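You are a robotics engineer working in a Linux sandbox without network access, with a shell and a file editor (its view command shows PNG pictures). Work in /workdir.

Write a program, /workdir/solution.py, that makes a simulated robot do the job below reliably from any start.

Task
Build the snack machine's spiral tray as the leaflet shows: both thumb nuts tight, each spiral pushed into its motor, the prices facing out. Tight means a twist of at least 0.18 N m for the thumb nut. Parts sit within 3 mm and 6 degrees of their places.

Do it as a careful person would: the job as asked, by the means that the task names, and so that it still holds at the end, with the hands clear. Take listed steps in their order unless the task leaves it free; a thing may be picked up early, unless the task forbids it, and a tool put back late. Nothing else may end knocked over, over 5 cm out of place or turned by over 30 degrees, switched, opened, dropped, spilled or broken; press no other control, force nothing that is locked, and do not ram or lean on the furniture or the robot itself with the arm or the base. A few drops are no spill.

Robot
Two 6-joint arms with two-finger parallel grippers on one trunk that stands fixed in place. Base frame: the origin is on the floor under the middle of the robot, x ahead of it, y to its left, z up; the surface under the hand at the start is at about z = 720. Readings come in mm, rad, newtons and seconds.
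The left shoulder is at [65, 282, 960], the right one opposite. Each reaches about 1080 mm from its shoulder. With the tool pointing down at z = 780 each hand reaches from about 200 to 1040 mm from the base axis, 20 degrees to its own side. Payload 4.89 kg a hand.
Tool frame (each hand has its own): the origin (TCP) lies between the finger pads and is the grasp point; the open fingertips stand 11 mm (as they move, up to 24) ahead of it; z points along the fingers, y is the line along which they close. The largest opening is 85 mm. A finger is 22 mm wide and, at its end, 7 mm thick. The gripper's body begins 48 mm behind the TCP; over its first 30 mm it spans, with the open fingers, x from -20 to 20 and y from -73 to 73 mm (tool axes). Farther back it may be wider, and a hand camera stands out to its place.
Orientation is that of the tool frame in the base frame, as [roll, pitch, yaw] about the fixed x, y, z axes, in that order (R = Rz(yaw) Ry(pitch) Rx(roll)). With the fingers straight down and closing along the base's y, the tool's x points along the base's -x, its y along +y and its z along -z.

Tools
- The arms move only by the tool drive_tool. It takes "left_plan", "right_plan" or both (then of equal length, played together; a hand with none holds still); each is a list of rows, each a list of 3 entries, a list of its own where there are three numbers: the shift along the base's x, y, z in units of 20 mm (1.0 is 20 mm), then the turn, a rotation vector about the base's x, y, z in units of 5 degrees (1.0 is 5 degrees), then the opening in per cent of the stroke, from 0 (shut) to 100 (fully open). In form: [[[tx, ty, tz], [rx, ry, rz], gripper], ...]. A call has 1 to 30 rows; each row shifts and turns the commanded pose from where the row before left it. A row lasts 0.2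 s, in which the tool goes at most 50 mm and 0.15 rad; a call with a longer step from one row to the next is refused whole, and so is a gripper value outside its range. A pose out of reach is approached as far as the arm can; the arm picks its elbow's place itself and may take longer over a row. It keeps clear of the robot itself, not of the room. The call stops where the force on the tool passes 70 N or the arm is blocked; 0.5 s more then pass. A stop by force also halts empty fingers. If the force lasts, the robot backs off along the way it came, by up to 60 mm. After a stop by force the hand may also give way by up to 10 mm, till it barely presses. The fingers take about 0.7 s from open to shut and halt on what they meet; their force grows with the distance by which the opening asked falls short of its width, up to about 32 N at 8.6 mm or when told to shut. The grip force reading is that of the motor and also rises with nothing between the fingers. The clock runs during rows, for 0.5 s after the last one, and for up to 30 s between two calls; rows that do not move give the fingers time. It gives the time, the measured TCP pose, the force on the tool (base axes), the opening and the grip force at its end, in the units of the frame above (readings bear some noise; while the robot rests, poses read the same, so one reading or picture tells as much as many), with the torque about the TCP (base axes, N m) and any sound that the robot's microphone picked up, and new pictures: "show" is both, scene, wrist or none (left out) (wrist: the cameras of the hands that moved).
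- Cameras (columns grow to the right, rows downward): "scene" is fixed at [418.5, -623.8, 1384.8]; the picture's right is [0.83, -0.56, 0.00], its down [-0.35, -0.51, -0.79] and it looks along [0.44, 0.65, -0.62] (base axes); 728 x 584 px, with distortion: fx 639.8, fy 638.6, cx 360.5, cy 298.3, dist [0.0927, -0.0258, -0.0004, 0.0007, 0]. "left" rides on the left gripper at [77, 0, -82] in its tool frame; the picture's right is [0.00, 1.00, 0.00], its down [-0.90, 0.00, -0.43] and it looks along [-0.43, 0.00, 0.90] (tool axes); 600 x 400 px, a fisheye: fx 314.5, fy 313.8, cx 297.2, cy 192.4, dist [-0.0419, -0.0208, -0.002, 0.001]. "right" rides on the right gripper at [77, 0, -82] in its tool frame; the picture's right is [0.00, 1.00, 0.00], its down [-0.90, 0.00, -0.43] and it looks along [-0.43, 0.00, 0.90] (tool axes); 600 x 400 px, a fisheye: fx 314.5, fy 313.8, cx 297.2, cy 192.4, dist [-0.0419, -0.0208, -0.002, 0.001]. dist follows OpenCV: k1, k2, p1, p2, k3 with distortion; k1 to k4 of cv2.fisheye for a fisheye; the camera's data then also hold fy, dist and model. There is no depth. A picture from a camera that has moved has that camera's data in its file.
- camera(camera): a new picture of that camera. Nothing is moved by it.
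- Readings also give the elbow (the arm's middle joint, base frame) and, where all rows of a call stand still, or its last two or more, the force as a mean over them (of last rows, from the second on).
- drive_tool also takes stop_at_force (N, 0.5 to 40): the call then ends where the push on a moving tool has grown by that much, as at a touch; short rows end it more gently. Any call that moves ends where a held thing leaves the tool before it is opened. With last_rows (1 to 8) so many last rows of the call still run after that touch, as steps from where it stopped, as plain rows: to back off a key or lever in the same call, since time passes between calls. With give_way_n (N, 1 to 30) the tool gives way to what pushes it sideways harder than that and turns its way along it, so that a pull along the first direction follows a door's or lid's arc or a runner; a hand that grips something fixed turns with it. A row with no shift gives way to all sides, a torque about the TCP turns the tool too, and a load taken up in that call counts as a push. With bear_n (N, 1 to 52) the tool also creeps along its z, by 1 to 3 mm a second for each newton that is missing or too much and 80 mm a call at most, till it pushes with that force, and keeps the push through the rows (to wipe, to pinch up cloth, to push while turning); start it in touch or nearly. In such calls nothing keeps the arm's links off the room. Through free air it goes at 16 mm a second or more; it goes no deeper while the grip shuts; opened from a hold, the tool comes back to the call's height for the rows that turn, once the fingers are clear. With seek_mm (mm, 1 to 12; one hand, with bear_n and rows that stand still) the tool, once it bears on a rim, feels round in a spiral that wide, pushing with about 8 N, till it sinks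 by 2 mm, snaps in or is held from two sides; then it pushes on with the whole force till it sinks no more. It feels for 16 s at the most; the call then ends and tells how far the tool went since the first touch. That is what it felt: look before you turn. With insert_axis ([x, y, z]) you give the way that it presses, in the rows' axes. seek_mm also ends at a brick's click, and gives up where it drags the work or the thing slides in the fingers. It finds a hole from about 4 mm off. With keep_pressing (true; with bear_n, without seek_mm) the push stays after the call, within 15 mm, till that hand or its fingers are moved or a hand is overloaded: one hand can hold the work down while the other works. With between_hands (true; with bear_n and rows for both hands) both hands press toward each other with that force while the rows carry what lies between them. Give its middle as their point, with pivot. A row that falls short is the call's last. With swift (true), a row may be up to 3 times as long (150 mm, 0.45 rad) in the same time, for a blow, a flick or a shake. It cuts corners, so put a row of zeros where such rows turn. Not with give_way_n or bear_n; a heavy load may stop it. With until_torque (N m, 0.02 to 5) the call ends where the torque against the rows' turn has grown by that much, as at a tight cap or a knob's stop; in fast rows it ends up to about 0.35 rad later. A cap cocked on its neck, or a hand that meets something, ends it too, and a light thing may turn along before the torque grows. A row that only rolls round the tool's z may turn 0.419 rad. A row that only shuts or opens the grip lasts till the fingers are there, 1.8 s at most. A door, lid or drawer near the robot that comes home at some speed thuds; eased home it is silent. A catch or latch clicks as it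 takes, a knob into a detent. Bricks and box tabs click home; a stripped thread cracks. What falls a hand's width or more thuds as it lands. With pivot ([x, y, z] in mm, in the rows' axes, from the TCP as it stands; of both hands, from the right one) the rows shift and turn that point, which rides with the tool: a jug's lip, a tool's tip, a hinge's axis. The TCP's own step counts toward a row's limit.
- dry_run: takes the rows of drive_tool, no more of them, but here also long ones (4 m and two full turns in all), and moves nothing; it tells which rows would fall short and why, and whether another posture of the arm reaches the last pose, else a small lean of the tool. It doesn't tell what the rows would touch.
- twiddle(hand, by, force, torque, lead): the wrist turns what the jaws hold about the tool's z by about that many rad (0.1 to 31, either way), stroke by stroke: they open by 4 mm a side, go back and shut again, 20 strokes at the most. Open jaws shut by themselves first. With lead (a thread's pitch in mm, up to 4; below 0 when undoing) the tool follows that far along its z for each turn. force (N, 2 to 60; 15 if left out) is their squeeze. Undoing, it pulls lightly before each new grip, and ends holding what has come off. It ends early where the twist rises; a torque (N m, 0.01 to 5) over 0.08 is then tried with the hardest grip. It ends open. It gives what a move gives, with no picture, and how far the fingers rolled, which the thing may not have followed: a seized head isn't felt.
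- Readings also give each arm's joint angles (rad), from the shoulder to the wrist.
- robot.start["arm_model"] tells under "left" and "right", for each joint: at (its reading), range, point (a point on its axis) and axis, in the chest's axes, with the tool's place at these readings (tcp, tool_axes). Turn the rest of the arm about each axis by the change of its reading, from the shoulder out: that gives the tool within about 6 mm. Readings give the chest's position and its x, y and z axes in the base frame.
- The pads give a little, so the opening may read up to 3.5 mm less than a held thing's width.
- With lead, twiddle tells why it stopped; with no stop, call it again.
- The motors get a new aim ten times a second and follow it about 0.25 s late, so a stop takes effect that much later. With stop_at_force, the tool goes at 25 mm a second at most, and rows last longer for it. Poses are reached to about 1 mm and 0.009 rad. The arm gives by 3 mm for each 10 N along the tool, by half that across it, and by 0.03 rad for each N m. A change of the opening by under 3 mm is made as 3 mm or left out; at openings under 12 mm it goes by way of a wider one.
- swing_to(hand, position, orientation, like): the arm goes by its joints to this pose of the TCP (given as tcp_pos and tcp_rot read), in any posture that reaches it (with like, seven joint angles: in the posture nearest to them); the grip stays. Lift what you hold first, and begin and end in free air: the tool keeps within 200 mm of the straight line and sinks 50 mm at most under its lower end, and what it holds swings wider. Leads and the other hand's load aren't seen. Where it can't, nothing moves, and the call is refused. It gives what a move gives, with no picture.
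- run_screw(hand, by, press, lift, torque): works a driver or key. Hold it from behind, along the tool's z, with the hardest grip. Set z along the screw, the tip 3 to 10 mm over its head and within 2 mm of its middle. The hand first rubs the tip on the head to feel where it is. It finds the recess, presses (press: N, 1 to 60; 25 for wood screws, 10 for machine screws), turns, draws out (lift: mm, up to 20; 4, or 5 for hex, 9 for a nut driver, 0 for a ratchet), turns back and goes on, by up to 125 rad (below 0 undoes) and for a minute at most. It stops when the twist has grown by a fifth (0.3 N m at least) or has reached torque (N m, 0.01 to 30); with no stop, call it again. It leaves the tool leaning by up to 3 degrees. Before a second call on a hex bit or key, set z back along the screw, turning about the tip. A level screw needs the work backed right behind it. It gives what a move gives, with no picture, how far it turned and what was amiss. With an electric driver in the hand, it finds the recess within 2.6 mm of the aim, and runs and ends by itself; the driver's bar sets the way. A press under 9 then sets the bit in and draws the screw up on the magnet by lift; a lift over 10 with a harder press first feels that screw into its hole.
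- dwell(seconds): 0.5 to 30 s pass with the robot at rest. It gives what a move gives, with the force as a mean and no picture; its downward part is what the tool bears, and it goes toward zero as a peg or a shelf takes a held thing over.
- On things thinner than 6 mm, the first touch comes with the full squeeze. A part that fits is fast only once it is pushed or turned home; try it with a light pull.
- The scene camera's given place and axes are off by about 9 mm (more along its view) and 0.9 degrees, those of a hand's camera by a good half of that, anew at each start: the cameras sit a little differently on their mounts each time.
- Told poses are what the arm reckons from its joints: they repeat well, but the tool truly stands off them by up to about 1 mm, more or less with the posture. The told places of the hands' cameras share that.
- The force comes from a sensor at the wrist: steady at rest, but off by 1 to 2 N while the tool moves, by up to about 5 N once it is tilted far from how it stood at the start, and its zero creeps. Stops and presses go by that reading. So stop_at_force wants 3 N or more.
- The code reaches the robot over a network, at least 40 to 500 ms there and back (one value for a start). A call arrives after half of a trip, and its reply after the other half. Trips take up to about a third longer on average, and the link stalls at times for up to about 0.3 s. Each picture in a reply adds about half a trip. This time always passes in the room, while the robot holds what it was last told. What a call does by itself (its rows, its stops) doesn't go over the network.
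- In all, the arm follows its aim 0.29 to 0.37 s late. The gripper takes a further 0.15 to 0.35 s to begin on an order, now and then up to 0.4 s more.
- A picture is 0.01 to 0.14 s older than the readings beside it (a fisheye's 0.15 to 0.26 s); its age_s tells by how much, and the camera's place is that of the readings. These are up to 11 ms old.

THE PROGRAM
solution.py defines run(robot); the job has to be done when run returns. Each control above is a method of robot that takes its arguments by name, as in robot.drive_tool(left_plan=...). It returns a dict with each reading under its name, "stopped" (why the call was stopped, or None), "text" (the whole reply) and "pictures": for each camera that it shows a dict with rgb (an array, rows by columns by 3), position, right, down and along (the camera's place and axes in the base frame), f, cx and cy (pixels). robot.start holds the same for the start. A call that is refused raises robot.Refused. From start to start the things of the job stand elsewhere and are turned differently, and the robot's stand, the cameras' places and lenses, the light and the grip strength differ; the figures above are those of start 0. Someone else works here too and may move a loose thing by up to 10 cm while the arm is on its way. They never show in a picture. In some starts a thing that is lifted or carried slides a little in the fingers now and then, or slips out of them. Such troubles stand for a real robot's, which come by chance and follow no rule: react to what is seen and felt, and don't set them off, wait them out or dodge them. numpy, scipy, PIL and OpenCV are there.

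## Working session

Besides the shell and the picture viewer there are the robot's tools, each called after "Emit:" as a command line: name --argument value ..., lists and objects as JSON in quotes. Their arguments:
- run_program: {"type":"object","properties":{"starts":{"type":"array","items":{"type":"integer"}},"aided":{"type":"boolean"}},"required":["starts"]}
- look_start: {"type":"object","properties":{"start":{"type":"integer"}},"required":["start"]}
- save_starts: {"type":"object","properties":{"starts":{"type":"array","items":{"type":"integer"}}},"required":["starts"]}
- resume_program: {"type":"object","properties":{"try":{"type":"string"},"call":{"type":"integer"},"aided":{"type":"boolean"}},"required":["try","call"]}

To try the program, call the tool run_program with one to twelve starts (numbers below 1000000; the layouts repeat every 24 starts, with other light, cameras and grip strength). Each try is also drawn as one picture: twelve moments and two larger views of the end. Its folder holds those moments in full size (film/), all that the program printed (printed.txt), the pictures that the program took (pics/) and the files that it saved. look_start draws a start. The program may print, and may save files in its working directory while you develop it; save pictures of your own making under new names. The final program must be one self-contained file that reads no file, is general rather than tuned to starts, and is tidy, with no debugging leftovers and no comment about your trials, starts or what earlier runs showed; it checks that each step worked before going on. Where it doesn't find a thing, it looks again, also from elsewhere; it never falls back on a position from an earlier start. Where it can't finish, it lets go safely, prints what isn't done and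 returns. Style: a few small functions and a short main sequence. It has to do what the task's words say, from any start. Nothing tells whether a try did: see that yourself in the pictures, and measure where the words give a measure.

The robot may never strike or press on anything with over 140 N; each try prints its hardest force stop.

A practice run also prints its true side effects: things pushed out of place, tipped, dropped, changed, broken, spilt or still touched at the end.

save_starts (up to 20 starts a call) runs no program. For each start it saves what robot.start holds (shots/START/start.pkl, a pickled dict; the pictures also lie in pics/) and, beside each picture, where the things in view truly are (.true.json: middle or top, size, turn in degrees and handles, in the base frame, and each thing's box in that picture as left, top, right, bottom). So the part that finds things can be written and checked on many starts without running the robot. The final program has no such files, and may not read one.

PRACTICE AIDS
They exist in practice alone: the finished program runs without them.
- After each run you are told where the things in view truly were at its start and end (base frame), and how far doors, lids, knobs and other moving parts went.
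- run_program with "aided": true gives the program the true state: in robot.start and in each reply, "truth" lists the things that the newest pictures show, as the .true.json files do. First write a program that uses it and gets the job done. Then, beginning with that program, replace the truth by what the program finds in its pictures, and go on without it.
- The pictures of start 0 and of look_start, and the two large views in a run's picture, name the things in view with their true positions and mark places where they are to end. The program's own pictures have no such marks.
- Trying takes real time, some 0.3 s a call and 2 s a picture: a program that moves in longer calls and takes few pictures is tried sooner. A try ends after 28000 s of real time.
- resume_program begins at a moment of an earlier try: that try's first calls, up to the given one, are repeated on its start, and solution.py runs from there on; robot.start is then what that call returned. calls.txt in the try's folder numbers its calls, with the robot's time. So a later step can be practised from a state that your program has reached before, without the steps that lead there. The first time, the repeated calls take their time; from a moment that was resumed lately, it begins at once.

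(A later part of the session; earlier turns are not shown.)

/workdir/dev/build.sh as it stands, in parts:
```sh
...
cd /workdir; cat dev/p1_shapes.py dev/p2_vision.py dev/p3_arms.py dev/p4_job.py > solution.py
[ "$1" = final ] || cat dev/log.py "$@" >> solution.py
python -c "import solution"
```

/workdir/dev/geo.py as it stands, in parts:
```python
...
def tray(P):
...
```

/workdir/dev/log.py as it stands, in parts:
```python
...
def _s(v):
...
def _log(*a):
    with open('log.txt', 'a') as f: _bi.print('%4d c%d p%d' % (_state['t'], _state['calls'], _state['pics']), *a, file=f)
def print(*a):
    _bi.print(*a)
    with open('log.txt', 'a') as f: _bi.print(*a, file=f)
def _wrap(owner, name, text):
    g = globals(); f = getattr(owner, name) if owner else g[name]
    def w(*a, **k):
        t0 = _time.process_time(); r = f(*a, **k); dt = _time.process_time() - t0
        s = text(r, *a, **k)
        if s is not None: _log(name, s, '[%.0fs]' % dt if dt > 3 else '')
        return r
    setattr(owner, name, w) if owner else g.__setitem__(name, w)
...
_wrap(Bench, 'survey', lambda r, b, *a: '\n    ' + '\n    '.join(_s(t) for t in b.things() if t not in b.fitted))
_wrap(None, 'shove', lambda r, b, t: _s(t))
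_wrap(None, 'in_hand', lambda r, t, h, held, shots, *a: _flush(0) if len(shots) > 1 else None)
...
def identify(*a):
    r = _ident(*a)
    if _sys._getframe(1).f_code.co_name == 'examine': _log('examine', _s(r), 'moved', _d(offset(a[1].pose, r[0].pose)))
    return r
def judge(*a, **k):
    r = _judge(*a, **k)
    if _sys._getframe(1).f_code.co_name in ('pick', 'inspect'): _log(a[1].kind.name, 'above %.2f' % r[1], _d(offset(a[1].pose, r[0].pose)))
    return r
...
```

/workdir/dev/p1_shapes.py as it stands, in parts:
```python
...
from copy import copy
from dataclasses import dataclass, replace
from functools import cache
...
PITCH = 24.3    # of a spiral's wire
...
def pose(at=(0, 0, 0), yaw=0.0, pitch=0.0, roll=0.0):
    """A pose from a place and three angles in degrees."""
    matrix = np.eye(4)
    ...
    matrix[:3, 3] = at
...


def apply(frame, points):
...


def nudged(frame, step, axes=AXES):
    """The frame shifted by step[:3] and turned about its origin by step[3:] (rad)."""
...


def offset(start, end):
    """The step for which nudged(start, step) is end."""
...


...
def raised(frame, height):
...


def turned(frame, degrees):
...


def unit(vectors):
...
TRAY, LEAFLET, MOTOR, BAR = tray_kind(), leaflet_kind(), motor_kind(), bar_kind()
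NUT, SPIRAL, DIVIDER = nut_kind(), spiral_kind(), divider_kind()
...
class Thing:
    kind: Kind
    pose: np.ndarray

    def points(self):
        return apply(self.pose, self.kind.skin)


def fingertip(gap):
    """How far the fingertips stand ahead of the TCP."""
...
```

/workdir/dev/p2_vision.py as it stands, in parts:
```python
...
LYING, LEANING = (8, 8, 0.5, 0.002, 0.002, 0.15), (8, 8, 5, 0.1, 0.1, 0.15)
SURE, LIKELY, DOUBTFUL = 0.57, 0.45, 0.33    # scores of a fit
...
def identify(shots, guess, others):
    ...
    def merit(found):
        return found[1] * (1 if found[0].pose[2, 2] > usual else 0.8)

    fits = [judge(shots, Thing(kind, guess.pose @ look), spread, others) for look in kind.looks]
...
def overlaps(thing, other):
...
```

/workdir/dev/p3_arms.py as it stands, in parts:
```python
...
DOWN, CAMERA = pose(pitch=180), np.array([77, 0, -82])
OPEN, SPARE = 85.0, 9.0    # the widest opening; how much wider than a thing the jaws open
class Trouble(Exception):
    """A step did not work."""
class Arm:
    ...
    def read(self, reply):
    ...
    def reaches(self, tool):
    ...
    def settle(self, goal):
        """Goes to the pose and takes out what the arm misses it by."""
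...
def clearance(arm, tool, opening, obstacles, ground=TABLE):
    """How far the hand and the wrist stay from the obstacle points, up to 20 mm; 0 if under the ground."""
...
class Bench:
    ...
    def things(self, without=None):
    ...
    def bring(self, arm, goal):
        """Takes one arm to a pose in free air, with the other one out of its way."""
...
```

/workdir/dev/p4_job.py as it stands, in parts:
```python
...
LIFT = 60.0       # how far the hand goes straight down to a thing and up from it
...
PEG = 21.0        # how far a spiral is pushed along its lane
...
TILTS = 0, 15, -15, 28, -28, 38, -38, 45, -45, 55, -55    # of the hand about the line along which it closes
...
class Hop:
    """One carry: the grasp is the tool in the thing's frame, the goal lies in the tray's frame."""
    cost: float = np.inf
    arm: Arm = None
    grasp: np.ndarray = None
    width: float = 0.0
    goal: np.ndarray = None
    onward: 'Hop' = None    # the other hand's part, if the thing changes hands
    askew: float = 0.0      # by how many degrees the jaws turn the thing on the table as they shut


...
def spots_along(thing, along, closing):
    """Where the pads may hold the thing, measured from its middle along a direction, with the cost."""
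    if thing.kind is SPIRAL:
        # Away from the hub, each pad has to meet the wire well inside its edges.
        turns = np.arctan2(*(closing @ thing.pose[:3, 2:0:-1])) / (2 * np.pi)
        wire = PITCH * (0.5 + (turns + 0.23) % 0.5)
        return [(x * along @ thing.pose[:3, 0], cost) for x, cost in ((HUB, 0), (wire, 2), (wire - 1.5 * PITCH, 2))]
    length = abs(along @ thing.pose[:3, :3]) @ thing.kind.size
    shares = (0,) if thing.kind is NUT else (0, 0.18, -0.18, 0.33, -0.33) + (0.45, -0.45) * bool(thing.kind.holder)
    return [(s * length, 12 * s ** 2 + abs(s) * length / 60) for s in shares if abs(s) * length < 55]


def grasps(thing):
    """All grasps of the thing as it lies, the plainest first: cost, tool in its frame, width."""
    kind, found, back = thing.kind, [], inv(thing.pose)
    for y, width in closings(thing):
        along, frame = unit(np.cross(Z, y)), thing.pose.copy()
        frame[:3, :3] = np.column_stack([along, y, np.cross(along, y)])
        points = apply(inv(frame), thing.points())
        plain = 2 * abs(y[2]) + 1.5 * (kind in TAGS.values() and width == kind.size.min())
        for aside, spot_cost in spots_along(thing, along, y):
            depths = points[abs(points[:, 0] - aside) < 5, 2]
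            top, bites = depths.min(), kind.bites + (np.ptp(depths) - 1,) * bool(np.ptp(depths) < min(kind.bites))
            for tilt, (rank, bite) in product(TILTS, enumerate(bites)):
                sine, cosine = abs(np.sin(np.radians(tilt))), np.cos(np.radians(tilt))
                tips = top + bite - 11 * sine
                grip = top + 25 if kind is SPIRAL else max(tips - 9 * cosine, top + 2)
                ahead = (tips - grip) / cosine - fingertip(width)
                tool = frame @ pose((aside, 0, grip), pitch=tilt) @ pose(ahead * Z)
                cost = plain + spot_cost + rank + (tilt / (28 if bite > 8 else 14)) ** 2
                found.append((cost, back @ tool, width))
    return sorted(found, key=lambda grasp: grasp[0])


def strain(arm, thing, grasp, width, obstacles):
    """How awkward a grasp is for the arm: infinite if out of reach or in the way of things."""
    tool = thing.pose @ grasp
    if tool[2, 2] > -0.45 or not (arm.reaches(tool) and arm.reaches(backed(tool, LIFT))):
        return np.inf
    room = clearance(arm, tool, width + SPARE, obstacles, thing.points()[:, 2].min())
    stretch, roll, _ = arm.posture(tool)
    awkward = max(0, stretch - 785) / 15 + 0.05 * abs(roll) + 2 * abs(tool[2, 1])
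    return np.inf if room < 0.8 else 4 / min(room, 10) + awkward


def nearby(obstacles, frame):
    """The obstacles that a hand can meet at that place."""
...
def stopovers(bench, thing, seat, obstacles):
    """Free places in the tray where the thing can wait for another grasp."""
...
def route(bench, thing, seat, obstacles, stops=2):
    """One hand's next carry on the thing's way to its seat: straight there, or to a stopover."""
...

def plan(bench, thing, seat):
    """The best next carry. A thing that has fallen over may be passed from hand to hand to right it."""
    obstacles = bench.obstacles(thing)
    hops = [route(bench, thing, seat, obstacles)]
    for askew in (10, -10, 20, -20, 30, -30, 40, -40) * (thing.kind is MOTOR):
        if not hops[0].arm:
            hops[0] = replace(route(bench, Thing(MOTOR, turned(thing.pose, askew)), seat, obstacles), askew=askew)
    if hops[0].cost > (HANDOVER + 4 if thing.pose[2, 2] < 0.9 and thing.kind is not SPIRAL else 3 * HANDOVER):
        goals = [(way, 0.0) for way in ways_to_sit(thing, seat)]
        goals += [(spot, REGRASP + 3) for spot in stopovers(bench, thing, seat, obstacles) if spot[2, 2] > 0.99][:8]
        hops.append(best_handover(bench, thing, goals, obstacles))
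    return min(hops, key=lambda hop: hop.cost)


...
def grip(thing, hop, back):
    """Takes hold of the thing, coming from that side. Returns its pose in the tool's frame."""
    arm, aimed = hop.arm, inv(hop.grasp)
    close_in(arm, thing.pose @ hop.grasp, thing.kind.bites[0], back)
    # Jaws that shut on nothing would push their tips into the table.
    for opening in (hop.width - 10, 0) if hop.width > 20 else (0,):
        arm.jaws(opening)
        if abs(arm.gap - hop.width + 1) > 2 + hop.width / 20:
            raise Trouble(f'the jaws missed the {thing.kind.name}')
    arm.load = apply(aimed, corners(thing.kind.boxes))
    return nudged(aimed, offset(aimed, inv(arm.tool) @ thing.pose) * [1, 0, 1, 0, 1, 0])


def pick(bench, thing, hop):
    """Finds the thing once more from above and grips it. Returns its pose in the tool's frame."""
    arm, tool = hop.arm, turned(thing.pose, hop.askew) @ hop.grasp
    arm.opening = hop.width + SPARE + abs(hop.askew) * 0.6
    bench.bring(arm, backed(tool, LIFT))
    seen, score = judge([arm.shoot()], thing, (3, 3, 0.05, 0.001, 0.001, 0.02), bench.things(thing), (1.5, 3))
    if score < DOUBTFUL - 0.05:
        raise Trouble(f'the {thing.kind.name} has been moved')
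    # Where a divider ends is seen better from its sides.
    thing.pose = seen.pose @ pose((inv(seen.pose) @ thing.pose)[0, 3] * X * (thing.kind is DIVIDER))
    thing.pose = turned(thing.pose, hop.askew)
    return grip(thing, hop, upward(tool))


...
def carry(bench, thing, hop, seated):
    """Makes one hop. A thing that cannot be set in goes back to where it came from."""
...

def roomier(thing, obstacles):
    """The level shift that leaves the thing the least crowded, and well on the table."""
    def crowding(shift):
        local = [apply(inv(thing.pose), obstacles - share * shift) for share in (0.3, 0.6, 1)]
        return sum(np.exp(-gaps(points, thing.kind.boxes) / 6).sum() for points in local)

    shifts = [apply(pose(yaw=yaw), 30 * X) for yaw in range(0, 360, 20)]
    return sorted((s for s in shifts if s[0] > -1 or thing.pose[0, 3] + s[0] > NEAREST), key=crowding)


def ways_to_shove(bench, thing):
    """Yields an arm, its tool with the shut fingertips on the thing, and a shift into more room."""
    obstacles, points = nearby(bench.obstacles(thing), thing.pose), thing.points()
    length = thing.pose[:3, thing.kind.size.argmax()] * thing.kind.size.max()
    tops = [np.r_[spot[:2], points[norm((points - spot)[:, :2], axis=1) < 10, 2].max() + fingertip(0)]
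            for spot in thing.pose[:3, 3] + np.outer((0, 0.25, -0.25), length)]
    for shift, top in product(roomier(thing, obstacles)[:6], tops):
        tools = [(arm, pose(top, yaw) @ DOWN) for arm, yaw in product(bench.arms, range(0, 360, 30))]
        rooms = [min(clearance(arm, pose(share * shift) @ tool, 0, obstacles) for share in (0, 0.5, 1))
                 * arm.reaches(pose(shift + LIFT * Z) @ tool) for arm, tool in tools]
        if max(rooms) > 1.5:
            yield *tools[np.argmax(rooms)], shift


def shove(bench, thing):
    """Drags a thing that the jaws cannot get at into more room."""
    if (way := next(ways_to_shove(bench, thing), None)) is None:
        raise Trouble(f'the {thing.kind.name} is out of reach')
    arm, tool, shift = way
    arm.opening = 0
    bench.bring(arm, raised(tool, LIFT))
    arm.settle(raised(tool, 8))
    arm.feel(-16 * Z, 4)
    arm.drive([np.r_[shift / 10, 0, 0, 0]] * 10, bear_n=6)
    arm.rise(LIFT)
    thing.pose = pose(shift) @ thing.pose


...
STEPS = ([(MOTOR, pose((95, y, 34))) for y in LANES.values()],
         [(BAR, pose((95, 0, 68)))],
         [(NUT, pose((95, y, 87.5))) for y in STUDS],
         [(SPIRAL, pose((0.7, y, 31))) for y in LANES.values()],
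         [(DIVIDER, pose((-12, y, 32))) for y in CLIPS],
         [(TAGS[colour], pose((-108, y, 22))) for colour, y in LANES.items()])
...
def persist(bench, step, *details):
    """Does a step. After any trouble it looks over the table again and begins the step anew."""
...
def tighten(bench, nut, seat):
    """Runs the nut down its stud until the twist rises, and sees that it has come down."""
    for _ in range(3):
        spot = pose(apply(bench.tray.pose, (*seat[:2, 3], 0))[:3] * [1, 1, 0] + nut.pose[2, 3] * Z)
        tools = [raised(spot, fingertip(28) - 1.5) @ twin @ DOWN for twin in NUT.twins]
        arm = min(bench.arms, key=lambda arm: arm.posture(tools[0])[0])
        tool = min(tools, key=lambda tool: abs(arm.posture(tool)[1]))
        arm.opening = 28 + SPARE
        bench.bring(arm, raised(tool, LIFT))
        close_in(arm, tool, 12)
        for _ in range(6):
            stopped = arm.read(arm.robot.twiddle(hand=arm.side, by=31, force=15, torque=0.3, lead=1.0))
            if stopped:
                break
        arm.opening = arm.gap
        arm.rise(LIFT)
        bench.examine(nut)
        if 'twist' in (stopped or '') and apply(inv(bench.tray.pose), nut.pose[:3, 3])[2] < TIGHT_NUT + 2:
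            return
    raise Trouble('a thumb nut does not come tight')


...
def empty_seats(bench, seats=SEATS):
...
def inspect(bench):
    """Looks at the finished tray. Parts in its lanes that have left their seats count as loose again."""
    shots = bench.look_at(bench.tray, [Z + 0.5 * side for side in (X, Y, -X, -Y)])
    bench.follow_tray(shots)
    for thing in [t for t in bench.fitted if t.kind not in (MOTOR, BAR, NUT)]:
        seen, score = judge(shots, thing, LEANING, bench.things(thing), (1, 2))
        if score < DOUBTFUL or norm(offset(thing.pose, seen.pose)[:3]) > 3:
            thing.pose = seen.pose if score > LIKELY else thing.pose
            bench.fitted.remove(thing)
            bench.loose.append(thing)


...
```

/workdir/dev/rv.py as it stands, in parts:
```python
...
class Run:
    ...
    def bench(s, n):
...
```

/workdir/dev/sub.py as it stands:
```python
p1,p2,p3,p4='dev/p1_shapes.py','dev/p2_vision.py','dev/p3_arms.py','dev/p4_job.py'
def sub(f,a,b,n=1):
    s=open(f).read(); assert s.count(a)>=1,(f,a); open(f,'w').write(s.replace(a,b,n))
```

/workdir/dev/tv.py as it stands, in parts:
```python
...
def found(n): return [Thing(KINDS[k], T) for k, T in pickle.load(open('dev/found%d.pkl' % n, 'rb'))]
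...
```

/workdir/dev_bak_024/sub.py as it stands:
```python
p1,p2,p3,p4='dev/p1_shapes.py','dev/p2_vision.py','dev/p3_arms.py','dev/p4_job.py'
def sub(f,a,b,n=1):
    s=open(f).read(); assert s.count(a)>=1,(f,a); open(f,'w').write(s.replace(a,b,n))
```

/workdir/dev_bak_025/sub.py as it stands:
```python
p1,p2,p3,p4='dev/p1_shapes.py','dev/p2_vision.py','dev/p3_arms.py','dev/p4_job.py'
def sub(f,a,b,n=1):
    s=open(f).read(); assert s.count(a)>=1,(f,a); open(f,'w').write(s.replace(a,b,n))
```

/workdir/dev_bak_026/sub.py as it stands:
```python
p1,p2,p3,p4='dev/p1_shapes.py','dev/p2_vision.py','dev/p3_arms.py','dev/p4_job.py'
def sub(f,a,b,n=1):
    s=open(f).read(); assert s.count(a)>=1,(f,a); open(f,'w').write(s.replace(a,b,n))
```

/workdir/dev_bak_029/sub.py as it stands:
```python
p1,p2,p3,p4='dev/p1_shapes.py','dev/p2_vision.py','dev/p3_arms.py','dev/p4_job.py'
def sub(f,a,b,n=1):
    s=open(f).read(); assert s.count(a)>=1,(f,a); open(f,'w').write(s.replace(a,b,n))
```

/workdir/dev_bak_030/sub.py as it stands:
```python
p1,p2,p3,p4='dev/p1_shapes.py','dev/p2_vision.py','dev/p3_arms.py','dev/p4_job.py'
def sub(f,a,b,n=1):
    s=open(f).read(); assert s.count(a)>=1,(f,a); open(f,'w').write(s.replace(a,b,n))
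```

View /tmp/s.png

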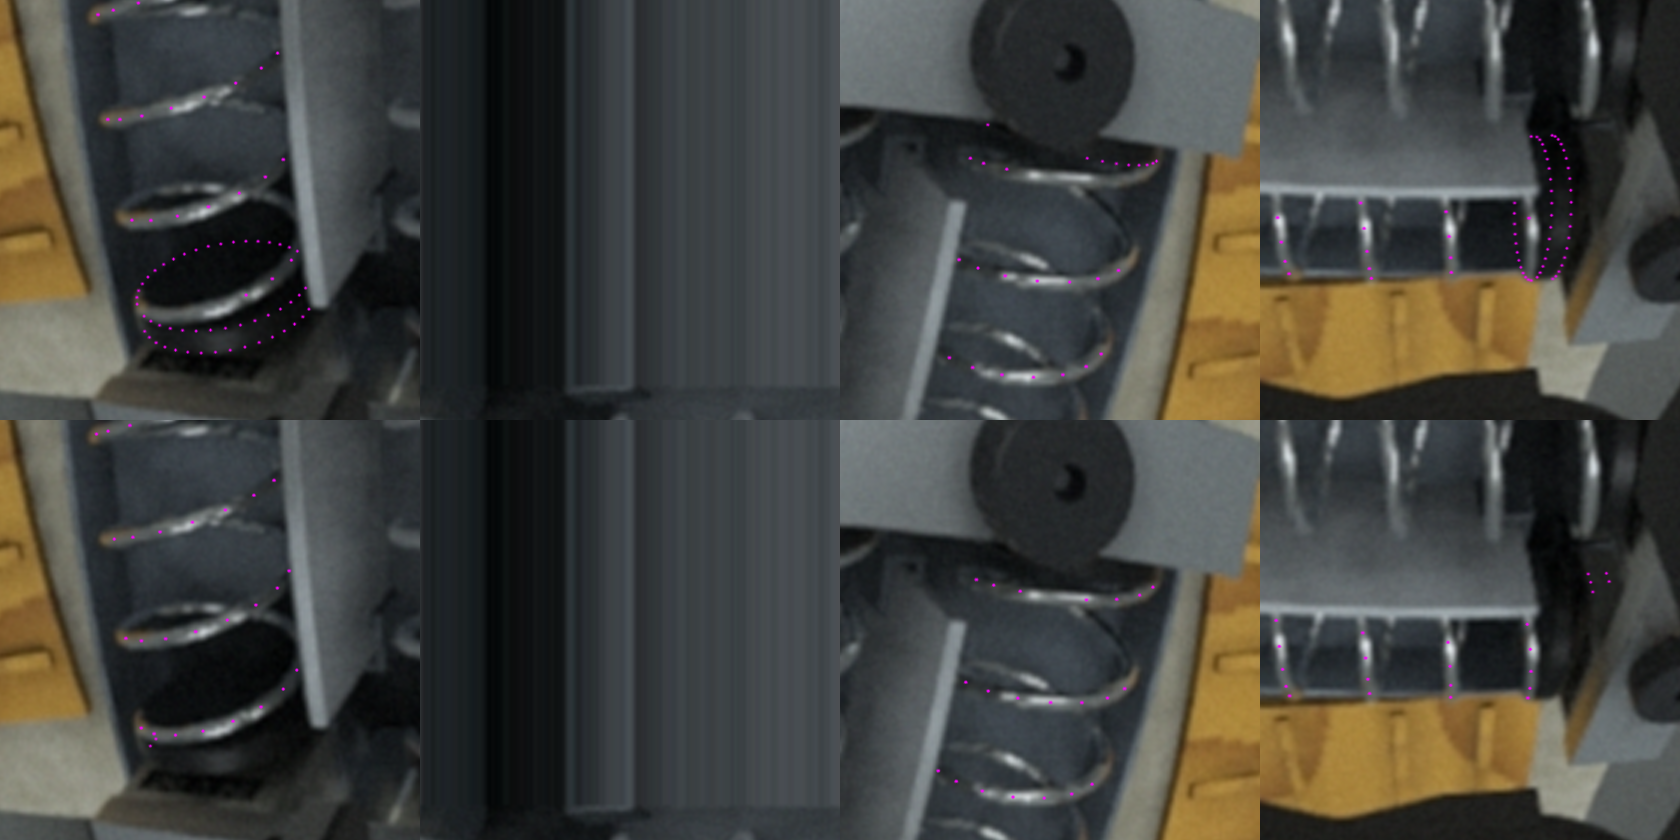

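```bash
cd /workdir && cat > /tmp/e.py <<'E'
exec(open('dev/sub.py').read())
sub(p2, """        return found[1] * (1 if found[0].pose[2, 2] > usual else 0.8)
""", """        thing, score = found
        return score * 0.8 ** sum([thing.pose[2, 2] < usual, any(overlaps(thing, other) for other in others)])
""")
# things that the jaws turn as they shut
sub(p1, """    pose: np.ndarray

    def points(self):""", """    pose: np.ndarray
    leeway: float = 0.0    # how much wider the jaws open, if they are to turn it into this pose

    def points(self):""")
sub(p4, """    askew: float = 0.0      # by how many degrees the jaws turn the thing on the table as they shut
""", """    swing: np.ndarray = None    # how the thing turns, in its own frame, as the jaws shut on it
    leeway: float = 0.0
""")
sub(p4, """    return [(s * length, 12 * s ** 2 + abs(s) * length / 60) for s in shares if abs(s) * length < 55]
""", """    ends = [(s * length, 12) for s in (0.48, -0.48, 0.53, -0.53) if thing.kind is DIVIDER and length > 100]
    return [(s * length, 12 * s ** 2 + abs(s) * length / 60) for s in shares if abs(s) * length < 55] + ends
""")
sub(p4, "clearance(arm, tool, width + SPARE, obstacles, thing", "clearance(arm, tool, width + SPARE + thing.leeway, obstacles, thing")
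sub(p4, """def plan(bench, thing, seat):
    \"\"\"The best next carry. A thing that has fallen over may be passed from hand to hand to right it.\"\"\"
    obstacles = bench.obstacles(thing)
    hops = [route(bench, thing, seat, obstacles)]
    for askew in (10, -10, 20, -20, 30, -30, 40, -40) * (thing.kind is MOTOR):
        if not hops[0].arm:
            hops[0] = replace(route(bench, Thing(MOTOR, turned(thing.pose, askew)), seat, obstacles), askew=askew)
""", """def swung(thing):
    \"\"\"The thing as the jaws can turn it: a motor on the table, a leaning plate upright by its top edge.\"\"\"
    if thing.kind is MOTOR:
        return [Thing(MOTOR, turned(thing.pose, a), 0.6 * abs(a)) for a in (10, -10, 20, -20, 30, -30, 40, -40)]
    face = thing.pose[:3, thing.kind.size.argmin()]
    if not thing.kind.holder or abs(face[2]) > 0.9:
        return []
    slope, lean = unit(Z - face[2] * face), np.arcsin(face[2])
    edge = thing.pose[:3, 3] + slope * (abs(slope @ thing.pose[:3, :3]) @ thing.kind.size / 2 - 7)
    swing = nudged(pose(edge), np.r_[0, 0, 0, lean * np.cross(slope, face)]) @ pose(-edge)
    return [Thing(thing.kind, swing @ thing.pose, 14 * abs(np.tan(lean)))]


def plan(bench, thing, seat):
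    \"\"\"The best next carry. A thing that has fallen over may be passed from hand to hand to right it.\"\"\"
    obstacles = bench.obstacles(thing)
    hops = [route(bench, thing, seat, obstacles)]
    for aimed in swung(thing):
        if not hops[0].arm:
            hop = route(bench, aimed, seat, obstacles)
            hops[0] = replace(hop, swing=inv(thing.pose) @ aimed.pose, leeway=aimed.leeway)
""")
sub(p4, "    swing: np.ndarray = None    # how the thing turns, in its own frame, as the jaws shut on it\n    leeway: float = 0.0\n",
 "    swing: np.ndarray = field(default_factory=pose)    # how the shutting jaws turn the thing, in its frame\n    leeway: float = 0.0     # how much wider they open for that\n")
sub(p1, "from dataclasses import dataclass, replace", "from dataclasses import dataclass, field, replace")
sub(p4, """    arm, tool = hop.arm, turned(thing.pose, hop.askew) @ hop.grasp
    arm.opening = hop.width + SPARE + abs(hop.askew) * 0.6
""", """    arm, tool = hop.arm, thing.pose @ hop.swing @ hop.grasp
    arm.opening = hop.width + SPARE + hop.leeway
""")
sub(p4, """    thing.pose = seen.pose @ pose((inv(seen.pose) @ thing.pose)[0, 3] * X * (thing.kind is DIVIDER))
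    thing.pose = turned(thing.pose, hop.askew)
""", """    thing.pose = seen.pose @ pose((inv(seen.pose) @ thing.pose)[0, 3] * X * (thing.kind is DIVIDER)) @ hop.swing
""")
sub(p4, """        if abs(arm.gap - hop.width + 1) > 2 + hop.width / 20:
""", """        # A leaning plate only comes upright as it is lifted.
        cocked = np.clip(arm.gap - hop.width, 0, hop.leeway * bool(thing.kind.holder))
        if abs(arm.gap - cocked - hop.width + 1) > 2 + hop.width / 20:
""")
sub(p4, """def ways_to_shove(bench, thing):
    \"\"\"Yields an arm, its tool with the shut fingertips on the thing, and a shift into more room.\"\"\"
    obstacles, points = nearby(bench.obstacles(thing), thing.pose), thing.points()
    length = thing.pose[:3, thing.kind.size.argmax()] * thing.kind.size.max()
    tops = [np.r_[spot[:2], points[norm((points - spot)[:, :2], axis=1) < 10, 2].max() + fingertip(0)]
            for spot in thing.pose[:3, 3] + np.outer((0, 0.25, -0.25), length)]
    for shift, top in product(roomier(thing, obstacles)[:6], tops):
        tools = [(arm, pose(top, yaw) @ DOWN) for arm, yaw in product(bench.arms, range(0, 360, 30))]
""", """def tops(thing):
    \"\"\"Places on the thing that the shut fingertips can press on.\"\"\"
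    if thing.kind is SPIRAL:
        wire = apply(thing.pose, SPIRAL.edges[abs(SPIRAL.edges[:, 0]) < PITCH / 2, :3])
        return [wire[wire[:, 2].argmax()] + 2 * Z]
    points, sides = thing.points(), (thing.pose[:3, :3] * thing.kind.size).T[np.argsort(thing.kind.size)[1:]]
    return [np.r_[spot[:2], points[norm((points - spot)[:, :2], axis=1) < 10, 2].max()]
            for spot in thing.pose[:3, 3] + list(product((0, 0.25, -0.25), repeat=2)) @ sides]


def ways_to_shove(bench, thing, seat):
    \"\"\"Yields an arm, its tool on the thing, and a shift: home for a spiral in its lane, else into more room.\"\"\"
    obstacles = nearby(bench.obstacles(thing), thing.pose)
    short = (bench.tray.pose @ pose(3 * X) @ seat - thing.pose)[:3, 3] * [1, 1, 0]
    shifts = [short] if thing.kind is SPIRAL and norm(short) < PEG else roomier(thing, obstacles)[:6]
    for shift, top in product(shifts, tops(thing)):
        tools = [(arm, pose(top + fingertip(0) * Z, yaw) @ DOWN) for arm in bench.arms for yaw in range(0, 360, 30)]
""")
sub(p4, """def shove(bench, thing):
    \"\"\"Drags a thing that the jaws cannot get at into more room.\"\"\"
    if (way := next(ways_to_shove(bench, thing), None)) is None:
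""", """def shove(bench, thing, seat):
    \"\"\"Drags a thing that the jaws cannot get at, with the shut fingertips.\"\"\"
    if (way := next(ways_to_shove(bench, thing, seat), None)) is None:
""")
sub(p4, "                shove(bench, thing)\n", "                shove(bench, thing, seat)\n")
sub(p4, """    \"\"\"Looks at the finished tray. Parts in its lanes that have left their seats count as loose again.\"\"\"
""", """    \"\"\"Looks the tray over. Parts in its lanes that have left their seats count as loose again.\"\"\"
""")
sub(p4, """        seen, score = judge(shots, thing, LEANING, bench.things(thing), (1, 2))
        if score < DOUBTFUL or norm(offset(thing.pose, seen.pose)[:3]) > 3:
""", """        seen, score = identify(shots, thing, bench.things(thing))
        if score < DOUBTFUL or norm(offset(thing.pose, seen.pose)[:3]) > 1.8:
""")
sub(p4, """    for _ in range(3):
        for step in STEPS:
            # From left to right: the seats that both hands reach stay free the longest, as stopovers.
            for kind, seat in sorted(empty_seats(bench, step), key=lambda s: -(bench.tray.pose @ s[1])[1, 3]):
                persist(bench, fit_part, kind, seat)
        persist(bench, inspect)
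        if not empty_seats(bench):
            return
    raise Trouble('parts keep leaving their seats')
""", """    for _ in range(3 * len(STEPS)):
        step = next(filter(None, (empty_seats(bench, step) for step in STEPS)), None)
        if step is None:
            return
        # From left to right: the seats that both hands reach stay free the longest, as stopovers.
        for kind, seat in sorted(step, key=lambda s: -(bench.tray.pose @ s[1])[1, 3]):
            persist(bench, fit_part, kind, seat)
        persist(bench, inspect)
    raise Trouble('parts keep leaving their seats')
""")
sub('dev/log.py', "_wrap(None, 'shove', lambda r, b, t: _s(t))", "_wrap(None, 'shove', lambda r, b, t, s: _s(t))")
sub('dev/log.py', "if _sys._getframe(1).f_code.co_name == 'examine': _log('examine', _s(r)", "if (n := _sys._getframe(1).f_code.co_name) in ('examine', 'inspect'): _log(n, _s(r)")
E
python /tmp/e.py && cat > /tmp/v.py <<'E'
exec(open('dev/rv.py').read())
r = Run('030_start98'); b = r.bench(13)
d = [t for t in b.loose if t.kind is DIVIDER][0]
for t in swung(d): print(inv(b.tray.pose) @ t.pose, t.leeway)
t0 = time.time(); hop = plan(b, d, pose((-12, -75, 32))); print(time.time() - t0, hop.cost, hop.arm and hop.arm.side, hop.leeway)
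if hop.arm: print(hop.grasp, '\n', inv(b.tray.pose) @ d.pose @ hop.swing @ hop.grasp, hop.goal)
t0 = time.time(); w = next(ways_to_shove(b, d, pose((-12, -75, 32))), None); print(time.time() - t0, w and (w[0].side, inv(b.tray.pose) @ w[1], w[2]))
r = Run('030_start113'); b = r.bench(17)
s = [t for t in b.fitted if t.kind is SPIRAL][1]; b.fitted.remove(s); b.loose.append(s); s.pose = s.pose @ pose(-4 * X)
t0 = time.time(); hop = plan(b, s, pose((.7, 37.5, 31))); print(time.time() - t0, hop.cost)
w = next(ways_to_shove(b, s, pose((.7, 37.5, 31))), None); print(w and (w[0].side, inv(b.tray.pose) @ w[1], w[2]))
E
python /tmp/v.py
```

```text
[[ -1.    -0.    -0.01 -11.62]
 [  0.    -1.     0.   -67.54]
 [ -0.01   0.     1.    16.7 ]
 [  0.     0.     0.     1.  ]] 15.80945592096631
6.924192905426025 18.505050840462 left 0.0
[[ 0.89 -0.   -0.46 85.92]
 [-0.   -1.   -0.    0.  ]
 [-0.46 -0.   -0.89 42.29]
 [ 0.    0.    0.    1.  ]] 
 [[ -0.88   0.     0.47 -97.74]
 [ -0.35   0.66  -0.66 -50.61]
 [ -0.31  -0.75  -0.59  50.96]
 [  0.     0.     0.     1.  ]] [[ -1.  -0.   0. -12.]
 [  0.  -1.   0. -75.]
 [  0.   0.   1.  32.]
 [  0.   0.   0.   1.]]
9.773241996765137 None
15.992112398147583 inf
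('left', array([[-0.01, -1.  , -0.  , -9.81],
       [-1.  ,  0.01,  0.  , 40.88],
       [-0.  ,  0.  , -1.  , 79.85],
       [ 0.  ,  0.  ,  0.  ,  1.  ]]), array([ 6.93, -0.25, -0.  ]))
```

```bash
cd /workdir && cat > /tmp/e.py <<'E'
exec(open('dev/sub.py').read())
sub(p4, """    ends = [(s * length, 12) for s in (0.48, -0.48, 0.53, -0.53) if thing.kind is DIVIDER and length > 100]
""", """    # A divider that leans between two spirals can only be taken by an end.
    ends = [(s * length, 12 * abs(s)) for s in (0.48, -0.48, 0.53, -0.53) if thing.leeway and length > 100]
""")
sub(p4, "product(TILTS, enumerate(bites)):", "product(TILTS if abs(aside) < 65 else [0], enumerate(bites)):")
sub(p4, """def roomier(thing, obstacles):
    \"\"\"The level shift that leaves the thing the least crowded, and well on the table.\"\"\"
""", """def headings(thing, step):
    \"\"\"Angles all round, beginning along the thing's length.\"\"\"
    return np.degrees(np.arctan2(*thing.pose[1::-1, thing.kind.size.argmax()])) + np.arange(0, 360, step)


def roomier(thing, obstacles):
    \"\"\"The level shifts that keep the thing well on the table, the least crowded first.\"\"\"
""")
sub(p4, "for yaw in range(0, 360, 20)]", "for yaw in headings(thing, 20)]")
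sub(p4, """        tools = [(arm, pose(top + fingertip(0) * Z, yaw) @ DOWN) for arm in bench.arms for yaw in range(0, 360, 30)]
""", """        tools = list(product(bench.arms, [pose(top + fingertip(0) * Z, yaw) @ DOWN for yaw in headings(thing, 30)]))
""")
E
python /tmp/e.py; python /tmp/v.py
```

```text
[[ -1.    -0.    -0.01 -11.62]
 [  0.    -1.     0.   -67.54]
 [ -0.01   0.     1.    16.7 ]
 [  0.     0.     0.     1.  ]] 15.80945592096631
3.7189958095550537 11.982665707729783 right 15.80945592096631
[[-1.   -0.    0.01 76.27]
 [-0.    1.   -0.    0.  ]
 [-0.01  0.   -1.   35.86]
 [ 0.    0.    0.    1.  ]] 
 [[  1.    -0.    -0.   -88.08]
 [ -0.    -1.    -0.   -67.41]
 [ -0.     0.    -1.    52.15]
 [  0.     0.     0.     1.  ]] [[  1.   0.   0. -12.]
 [  0.   1.   0. -75.]
 [  0.   0.   1.  32.]
 [  0.   0.   0.   1.]]
9.421458005905151 None
16.24340033531189 inf
('left', array([[-0.  , -1.  , -0.  , -9.81],
       [-1.  ,  0.  ,  0.  , 40.88],
       [-0.  ,  0.  , -1.  , 79.85],
       [ 0.  ,  0.  ,  0.  ,  1.  ]]), array([ 6.93, -0.25, -0.  ]))
```

```bash
cd /workdir && cat > /tmp/v2.py <<'E'
exec(open('dev/rv.py').read())
r = Run('030_start98'); b = r.bench(13)
d = [t for t in b.loose if t.kind is DIVIDER][0]
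ob = nearby(b.obstacles(d), d.pose); B = inv(b.tray.pose)
print([ (B[:3,:3] @ s).round() for s in roomier(d, ob)[:6]])
shift = -30 * b.tray.pose[:3, 0]
for top in tops(d):
    print(apply(B, top), [round(min(clearance(b.arms[0], pose(sh * shift) @ pose(top + fingertip(0) * Z, yaw) @ DOWN, 0, ob) for sh in (0, .5, 1)), 1) for yaw in headings(d, 90)])
E
python /tmp/v2.py
```

```text
[array([-15.,  26.,  -0.]), array([-5., 30., -0.]), array([-23.,  19.,  -0.]), array([ 5., 30., -0.]), array([-28.,  10.,  -0.]), array([-15., -26.,   0.])]
[-11.63 -82.05  34.32] [np.float64(0.0), np.float64(0.0), np.float64(0.0), np.float64(0.0)]
[-47.63 -82.15  34.2 ] [np.float64(0.0), np.float64(0.0), np.float64(0.0), np.float64(0.0)]
[ 24.36 -81.96  34.44] [np.float64(0.0), np.float64(0.0), np.float64(0.0), np.float64(0.0)]
[-11.69 -72.32  41.99] [np.float64(2.8), np.float64(0.4), np.float64(2.8), np.float64(0.4)]
[-47.69 -72.41  41.86] [np.float64(2.6), np.float64(0.0), np.float64(2.6), np.float64(0.0)]
[ 24.31 -72.22  42.11] [np.float64(3.2), np.float64(1.1), np.float64(3.2), np.float64(1.1)]
[-11.58 -91.79  24.76] [np.float64(0.0), np.float64(0.0), np.float64(0.0), np.float64(0.0)]
[-47.58 -91.89  24.64] [np.float64(0.0), np.float64(0.0), np.float64(0.0), np.float64(0.0)]
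[ 24.42 -91.69  24.88] [np.float64(0.0), np.float64(0.0), np.float64(0.0), np.float64(0.0)]
```

```bash
cd /workdir && cat > /tmp/e.py <<'E'
exec(open('dev/sub.py').read())
s = open(p4).read()
a, b = s.index('def ways_to_shove'), s.index('    arm.opening = 0\n    bench.bring(arm, raised(tool, LIFT))\n    arm.settle(raised(tool, 8))')
s = s[:a] + '''def way_to_shove(bench, thing, seat):
    """An arm, its tool on the thing, and a shift: home for a spiral in its lane, else into more room."""
    obstacles = nearby(bench.obstacles(thing), thing.pose)
    tools = [pose(top + fingertip(0) * Z, yaw) @ DOWN for top in tops(thing) for yaw in headings(thing, 30)]
    home = (bench.tray.pose @ pose(3 * X) @ seat - thing.pose)[:3, 3] * [1, 1, 0]
    shifts = [home] if thing.kind is SPIRAL and norm(home) < PEG else roomier(thing, obstacles)
    for shift, room, tool, arm in product(shifts, (5, 1.5), tools, bench.arms):
        if arm.reaches(tool) and arm.reaches(pose(shift + LIFT * Z) @ tool) and all(
                clearance(arm, pose(share * shift) @ tool, 0, obstacles) > room for share in (1, 0.5, 0)):
            return arm, tool, shift
    raise Trouble(f'the {thing.kind.name} is out of reach')


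def shove(bench, thing, seat):
    """Drags a thing that the jaws cannot get at, with the shut fingertips."""
    arm, tool, shift = way_to_shove(bench, thing, seat)
''' + s[b:]
open(p4, 'w').write(s)
E
python /tmp/e.py; sed -i 's/next(ways_to_shove(b, \(.\), \(pose(([^)]*))\)), None)/way_to_shove(b, \1, \2)/' /tmp/v.py; python /tmp/v.py | tail -12; dev/resume.sh runs/030_start98 13; grep -n "c57[0-9] \|c56[89] " runs/030_start98/log.txt | cut -c1-100; sed -n '570,575p' runs/030_start98/calls.txt | cut -c1-200
```

```text
 [  0.   1.   0. -75.]
 [  0.   0.   1.  32.]
 [  0.   0.   0.   1.]]
8.976572036743164 ('left', array([[  1.  ,   0.  ,  -0.  , -11.69],
       [  0.  ,  -1.  ,  -0.  , -72.3 ],
       [ -0.  ,   0.  ,  -1.  ,  65.64],
       [  0.  ,   0.  ,   0.  ,   1.  ]]), array([-29.84,   3.05,   0.  ]))
16.162317752838135 inf
('left', array([[-1.  ,  0.  , -0.  , -9.81],
       [ 0.  ,  1.  ,  0.  , 40.88],
       [ 0.  ,  0.  , -1.  , 79.85],
       [ 0.  ,  0.  ,  0.  ,  1.  ]]), array([ 6.93, -0.25, -0.  ]))
call 746
256:1478 c571 p146 search (divider[687.7  41.1 744.7] y-5.8 up0.66, 0.73) [13s]
257:1478 c571 p146 survey 
265:1478 c571 p146 === install divider [-12. -75.  32.]
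266:1501 c575 p148 tray tra 0.61 [-0.   0.   0.9 -0.  -0.  -0. ]; tra 0.65 [-0.1  0.7  0.9  0.  -0. 
267:1501 c575 p148 examine (divider[688.   41.1 745. ] y-5.8 up0.66, 0.77) moved [ 0.3 -0.6 -0.3  0.
268:1501 c575 p148 plan hop inf None [5s]
570 1478.0 s drive_tool
571 1478.2 s camera
572 1498.5 s drive_tool
573 1498.6 s camera
574 1501.3 s drive_tool
575 1501.4 s camera
```

Emit:
resume_program --try "030_start98" --call 571

```text
start 98: the program ran to its end; ended at 2335 s after 312 calls; force stops 0; side effects: none; picture: runs/031_start98/film.png
truly, at the start (base frame, mm): spiral tray middle [831.0, 120.0, 763.0], turned -97.0 degrees; spiral motor middle [805.0, -101.0, 748.0], turned 78.0 degrees; spiral motor middle [938.0, -305.0, 748.0], turned 137.0 degrees; spiral motor middle [844.0, -325.0, 748.0], turned -98.0 degrees; spiral motor middle [1065.0, -158.0, 748.0], turned 133.0 degrees; clamp bar middle [651.0, 88.0, 726.0], turned -86.0 degrees; wire spiral middle [685.0, 435.0, 750.0], turned -160.0 degrees; wire spiral middle [760.0, 462.0, 750.0], turned -160.0 degrees; wire spiral middle [836.0, 490.0, 750.0], turned -160.0 degrees; wire spiral middle [911.0, 517.0, 750.0], turned -160.0 degrees; lane divider middle [636.0, -169.0, 754.0], turned -15.0 degrees; lane divider middle [670.0, -178.0, 754.0], turned -15.0 degrees; lane divider middle [704.0, -187.0, 754.0], turned -15.0 degrees; blue price tag middle [892.0, -100.0, 744.0], turned -106.0 degrees; purple price tag middle [906.0, -197.0, 744.0], turned -106.0 degrees; orange price tag middle [867.0, -187.0, 744.0], turned -106.0 degrees
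truly, at the end (base frame, mm): spiral tray middle [709.0, 121.0, 763.0], turned -96.0 degrees; spiral motor middle [815.0, 223.0, 754.0], turned -96.0 degrees; spiral motor middle [791.0, 0.0, 754.0], turned -97.0 degrees; spiral motor middle [799.0, 75.0, 754.0], turned -96.0 degrees; spiral motor middle [807.0, 149.0, 754.0], turned -96.0 degrees; clamp bar middle [804.0, 111.0, 788.0], turned -96.0 degrees; wire spiral middle [728.0, 232.0, 751.0], turned -95.0 degrees; wire spiral middle [721.0, 157.0, 750.0], turned -96.0 degrees; wire spiral middle [713.0, 84.0, 751.0], turned -95.0 degrees; wire spiral middle [705.0, 6.0, 751.0], turned -94.0 degrees; lane divider middle [704.0, 197.0, 752.0], turned 84.0 degrees; lane divider middle [697.0, 122.0, 752.0], turned 84.0 degrees; lane divider middle [689.0, 48.0, 752.0], turned -96.0 degrees; blue price tag middle [613.0, 244.0, 742.0], turned -96.0 degrees; purple price tag middle [605.0, 169.0, 742.0], turned -95.0 degrees; orange price tag middle [597.0, 95.0, 742.0], turned -96.0 degrees
Trouble: there is no spiral that can be brought to its place.
The tray is built.
```

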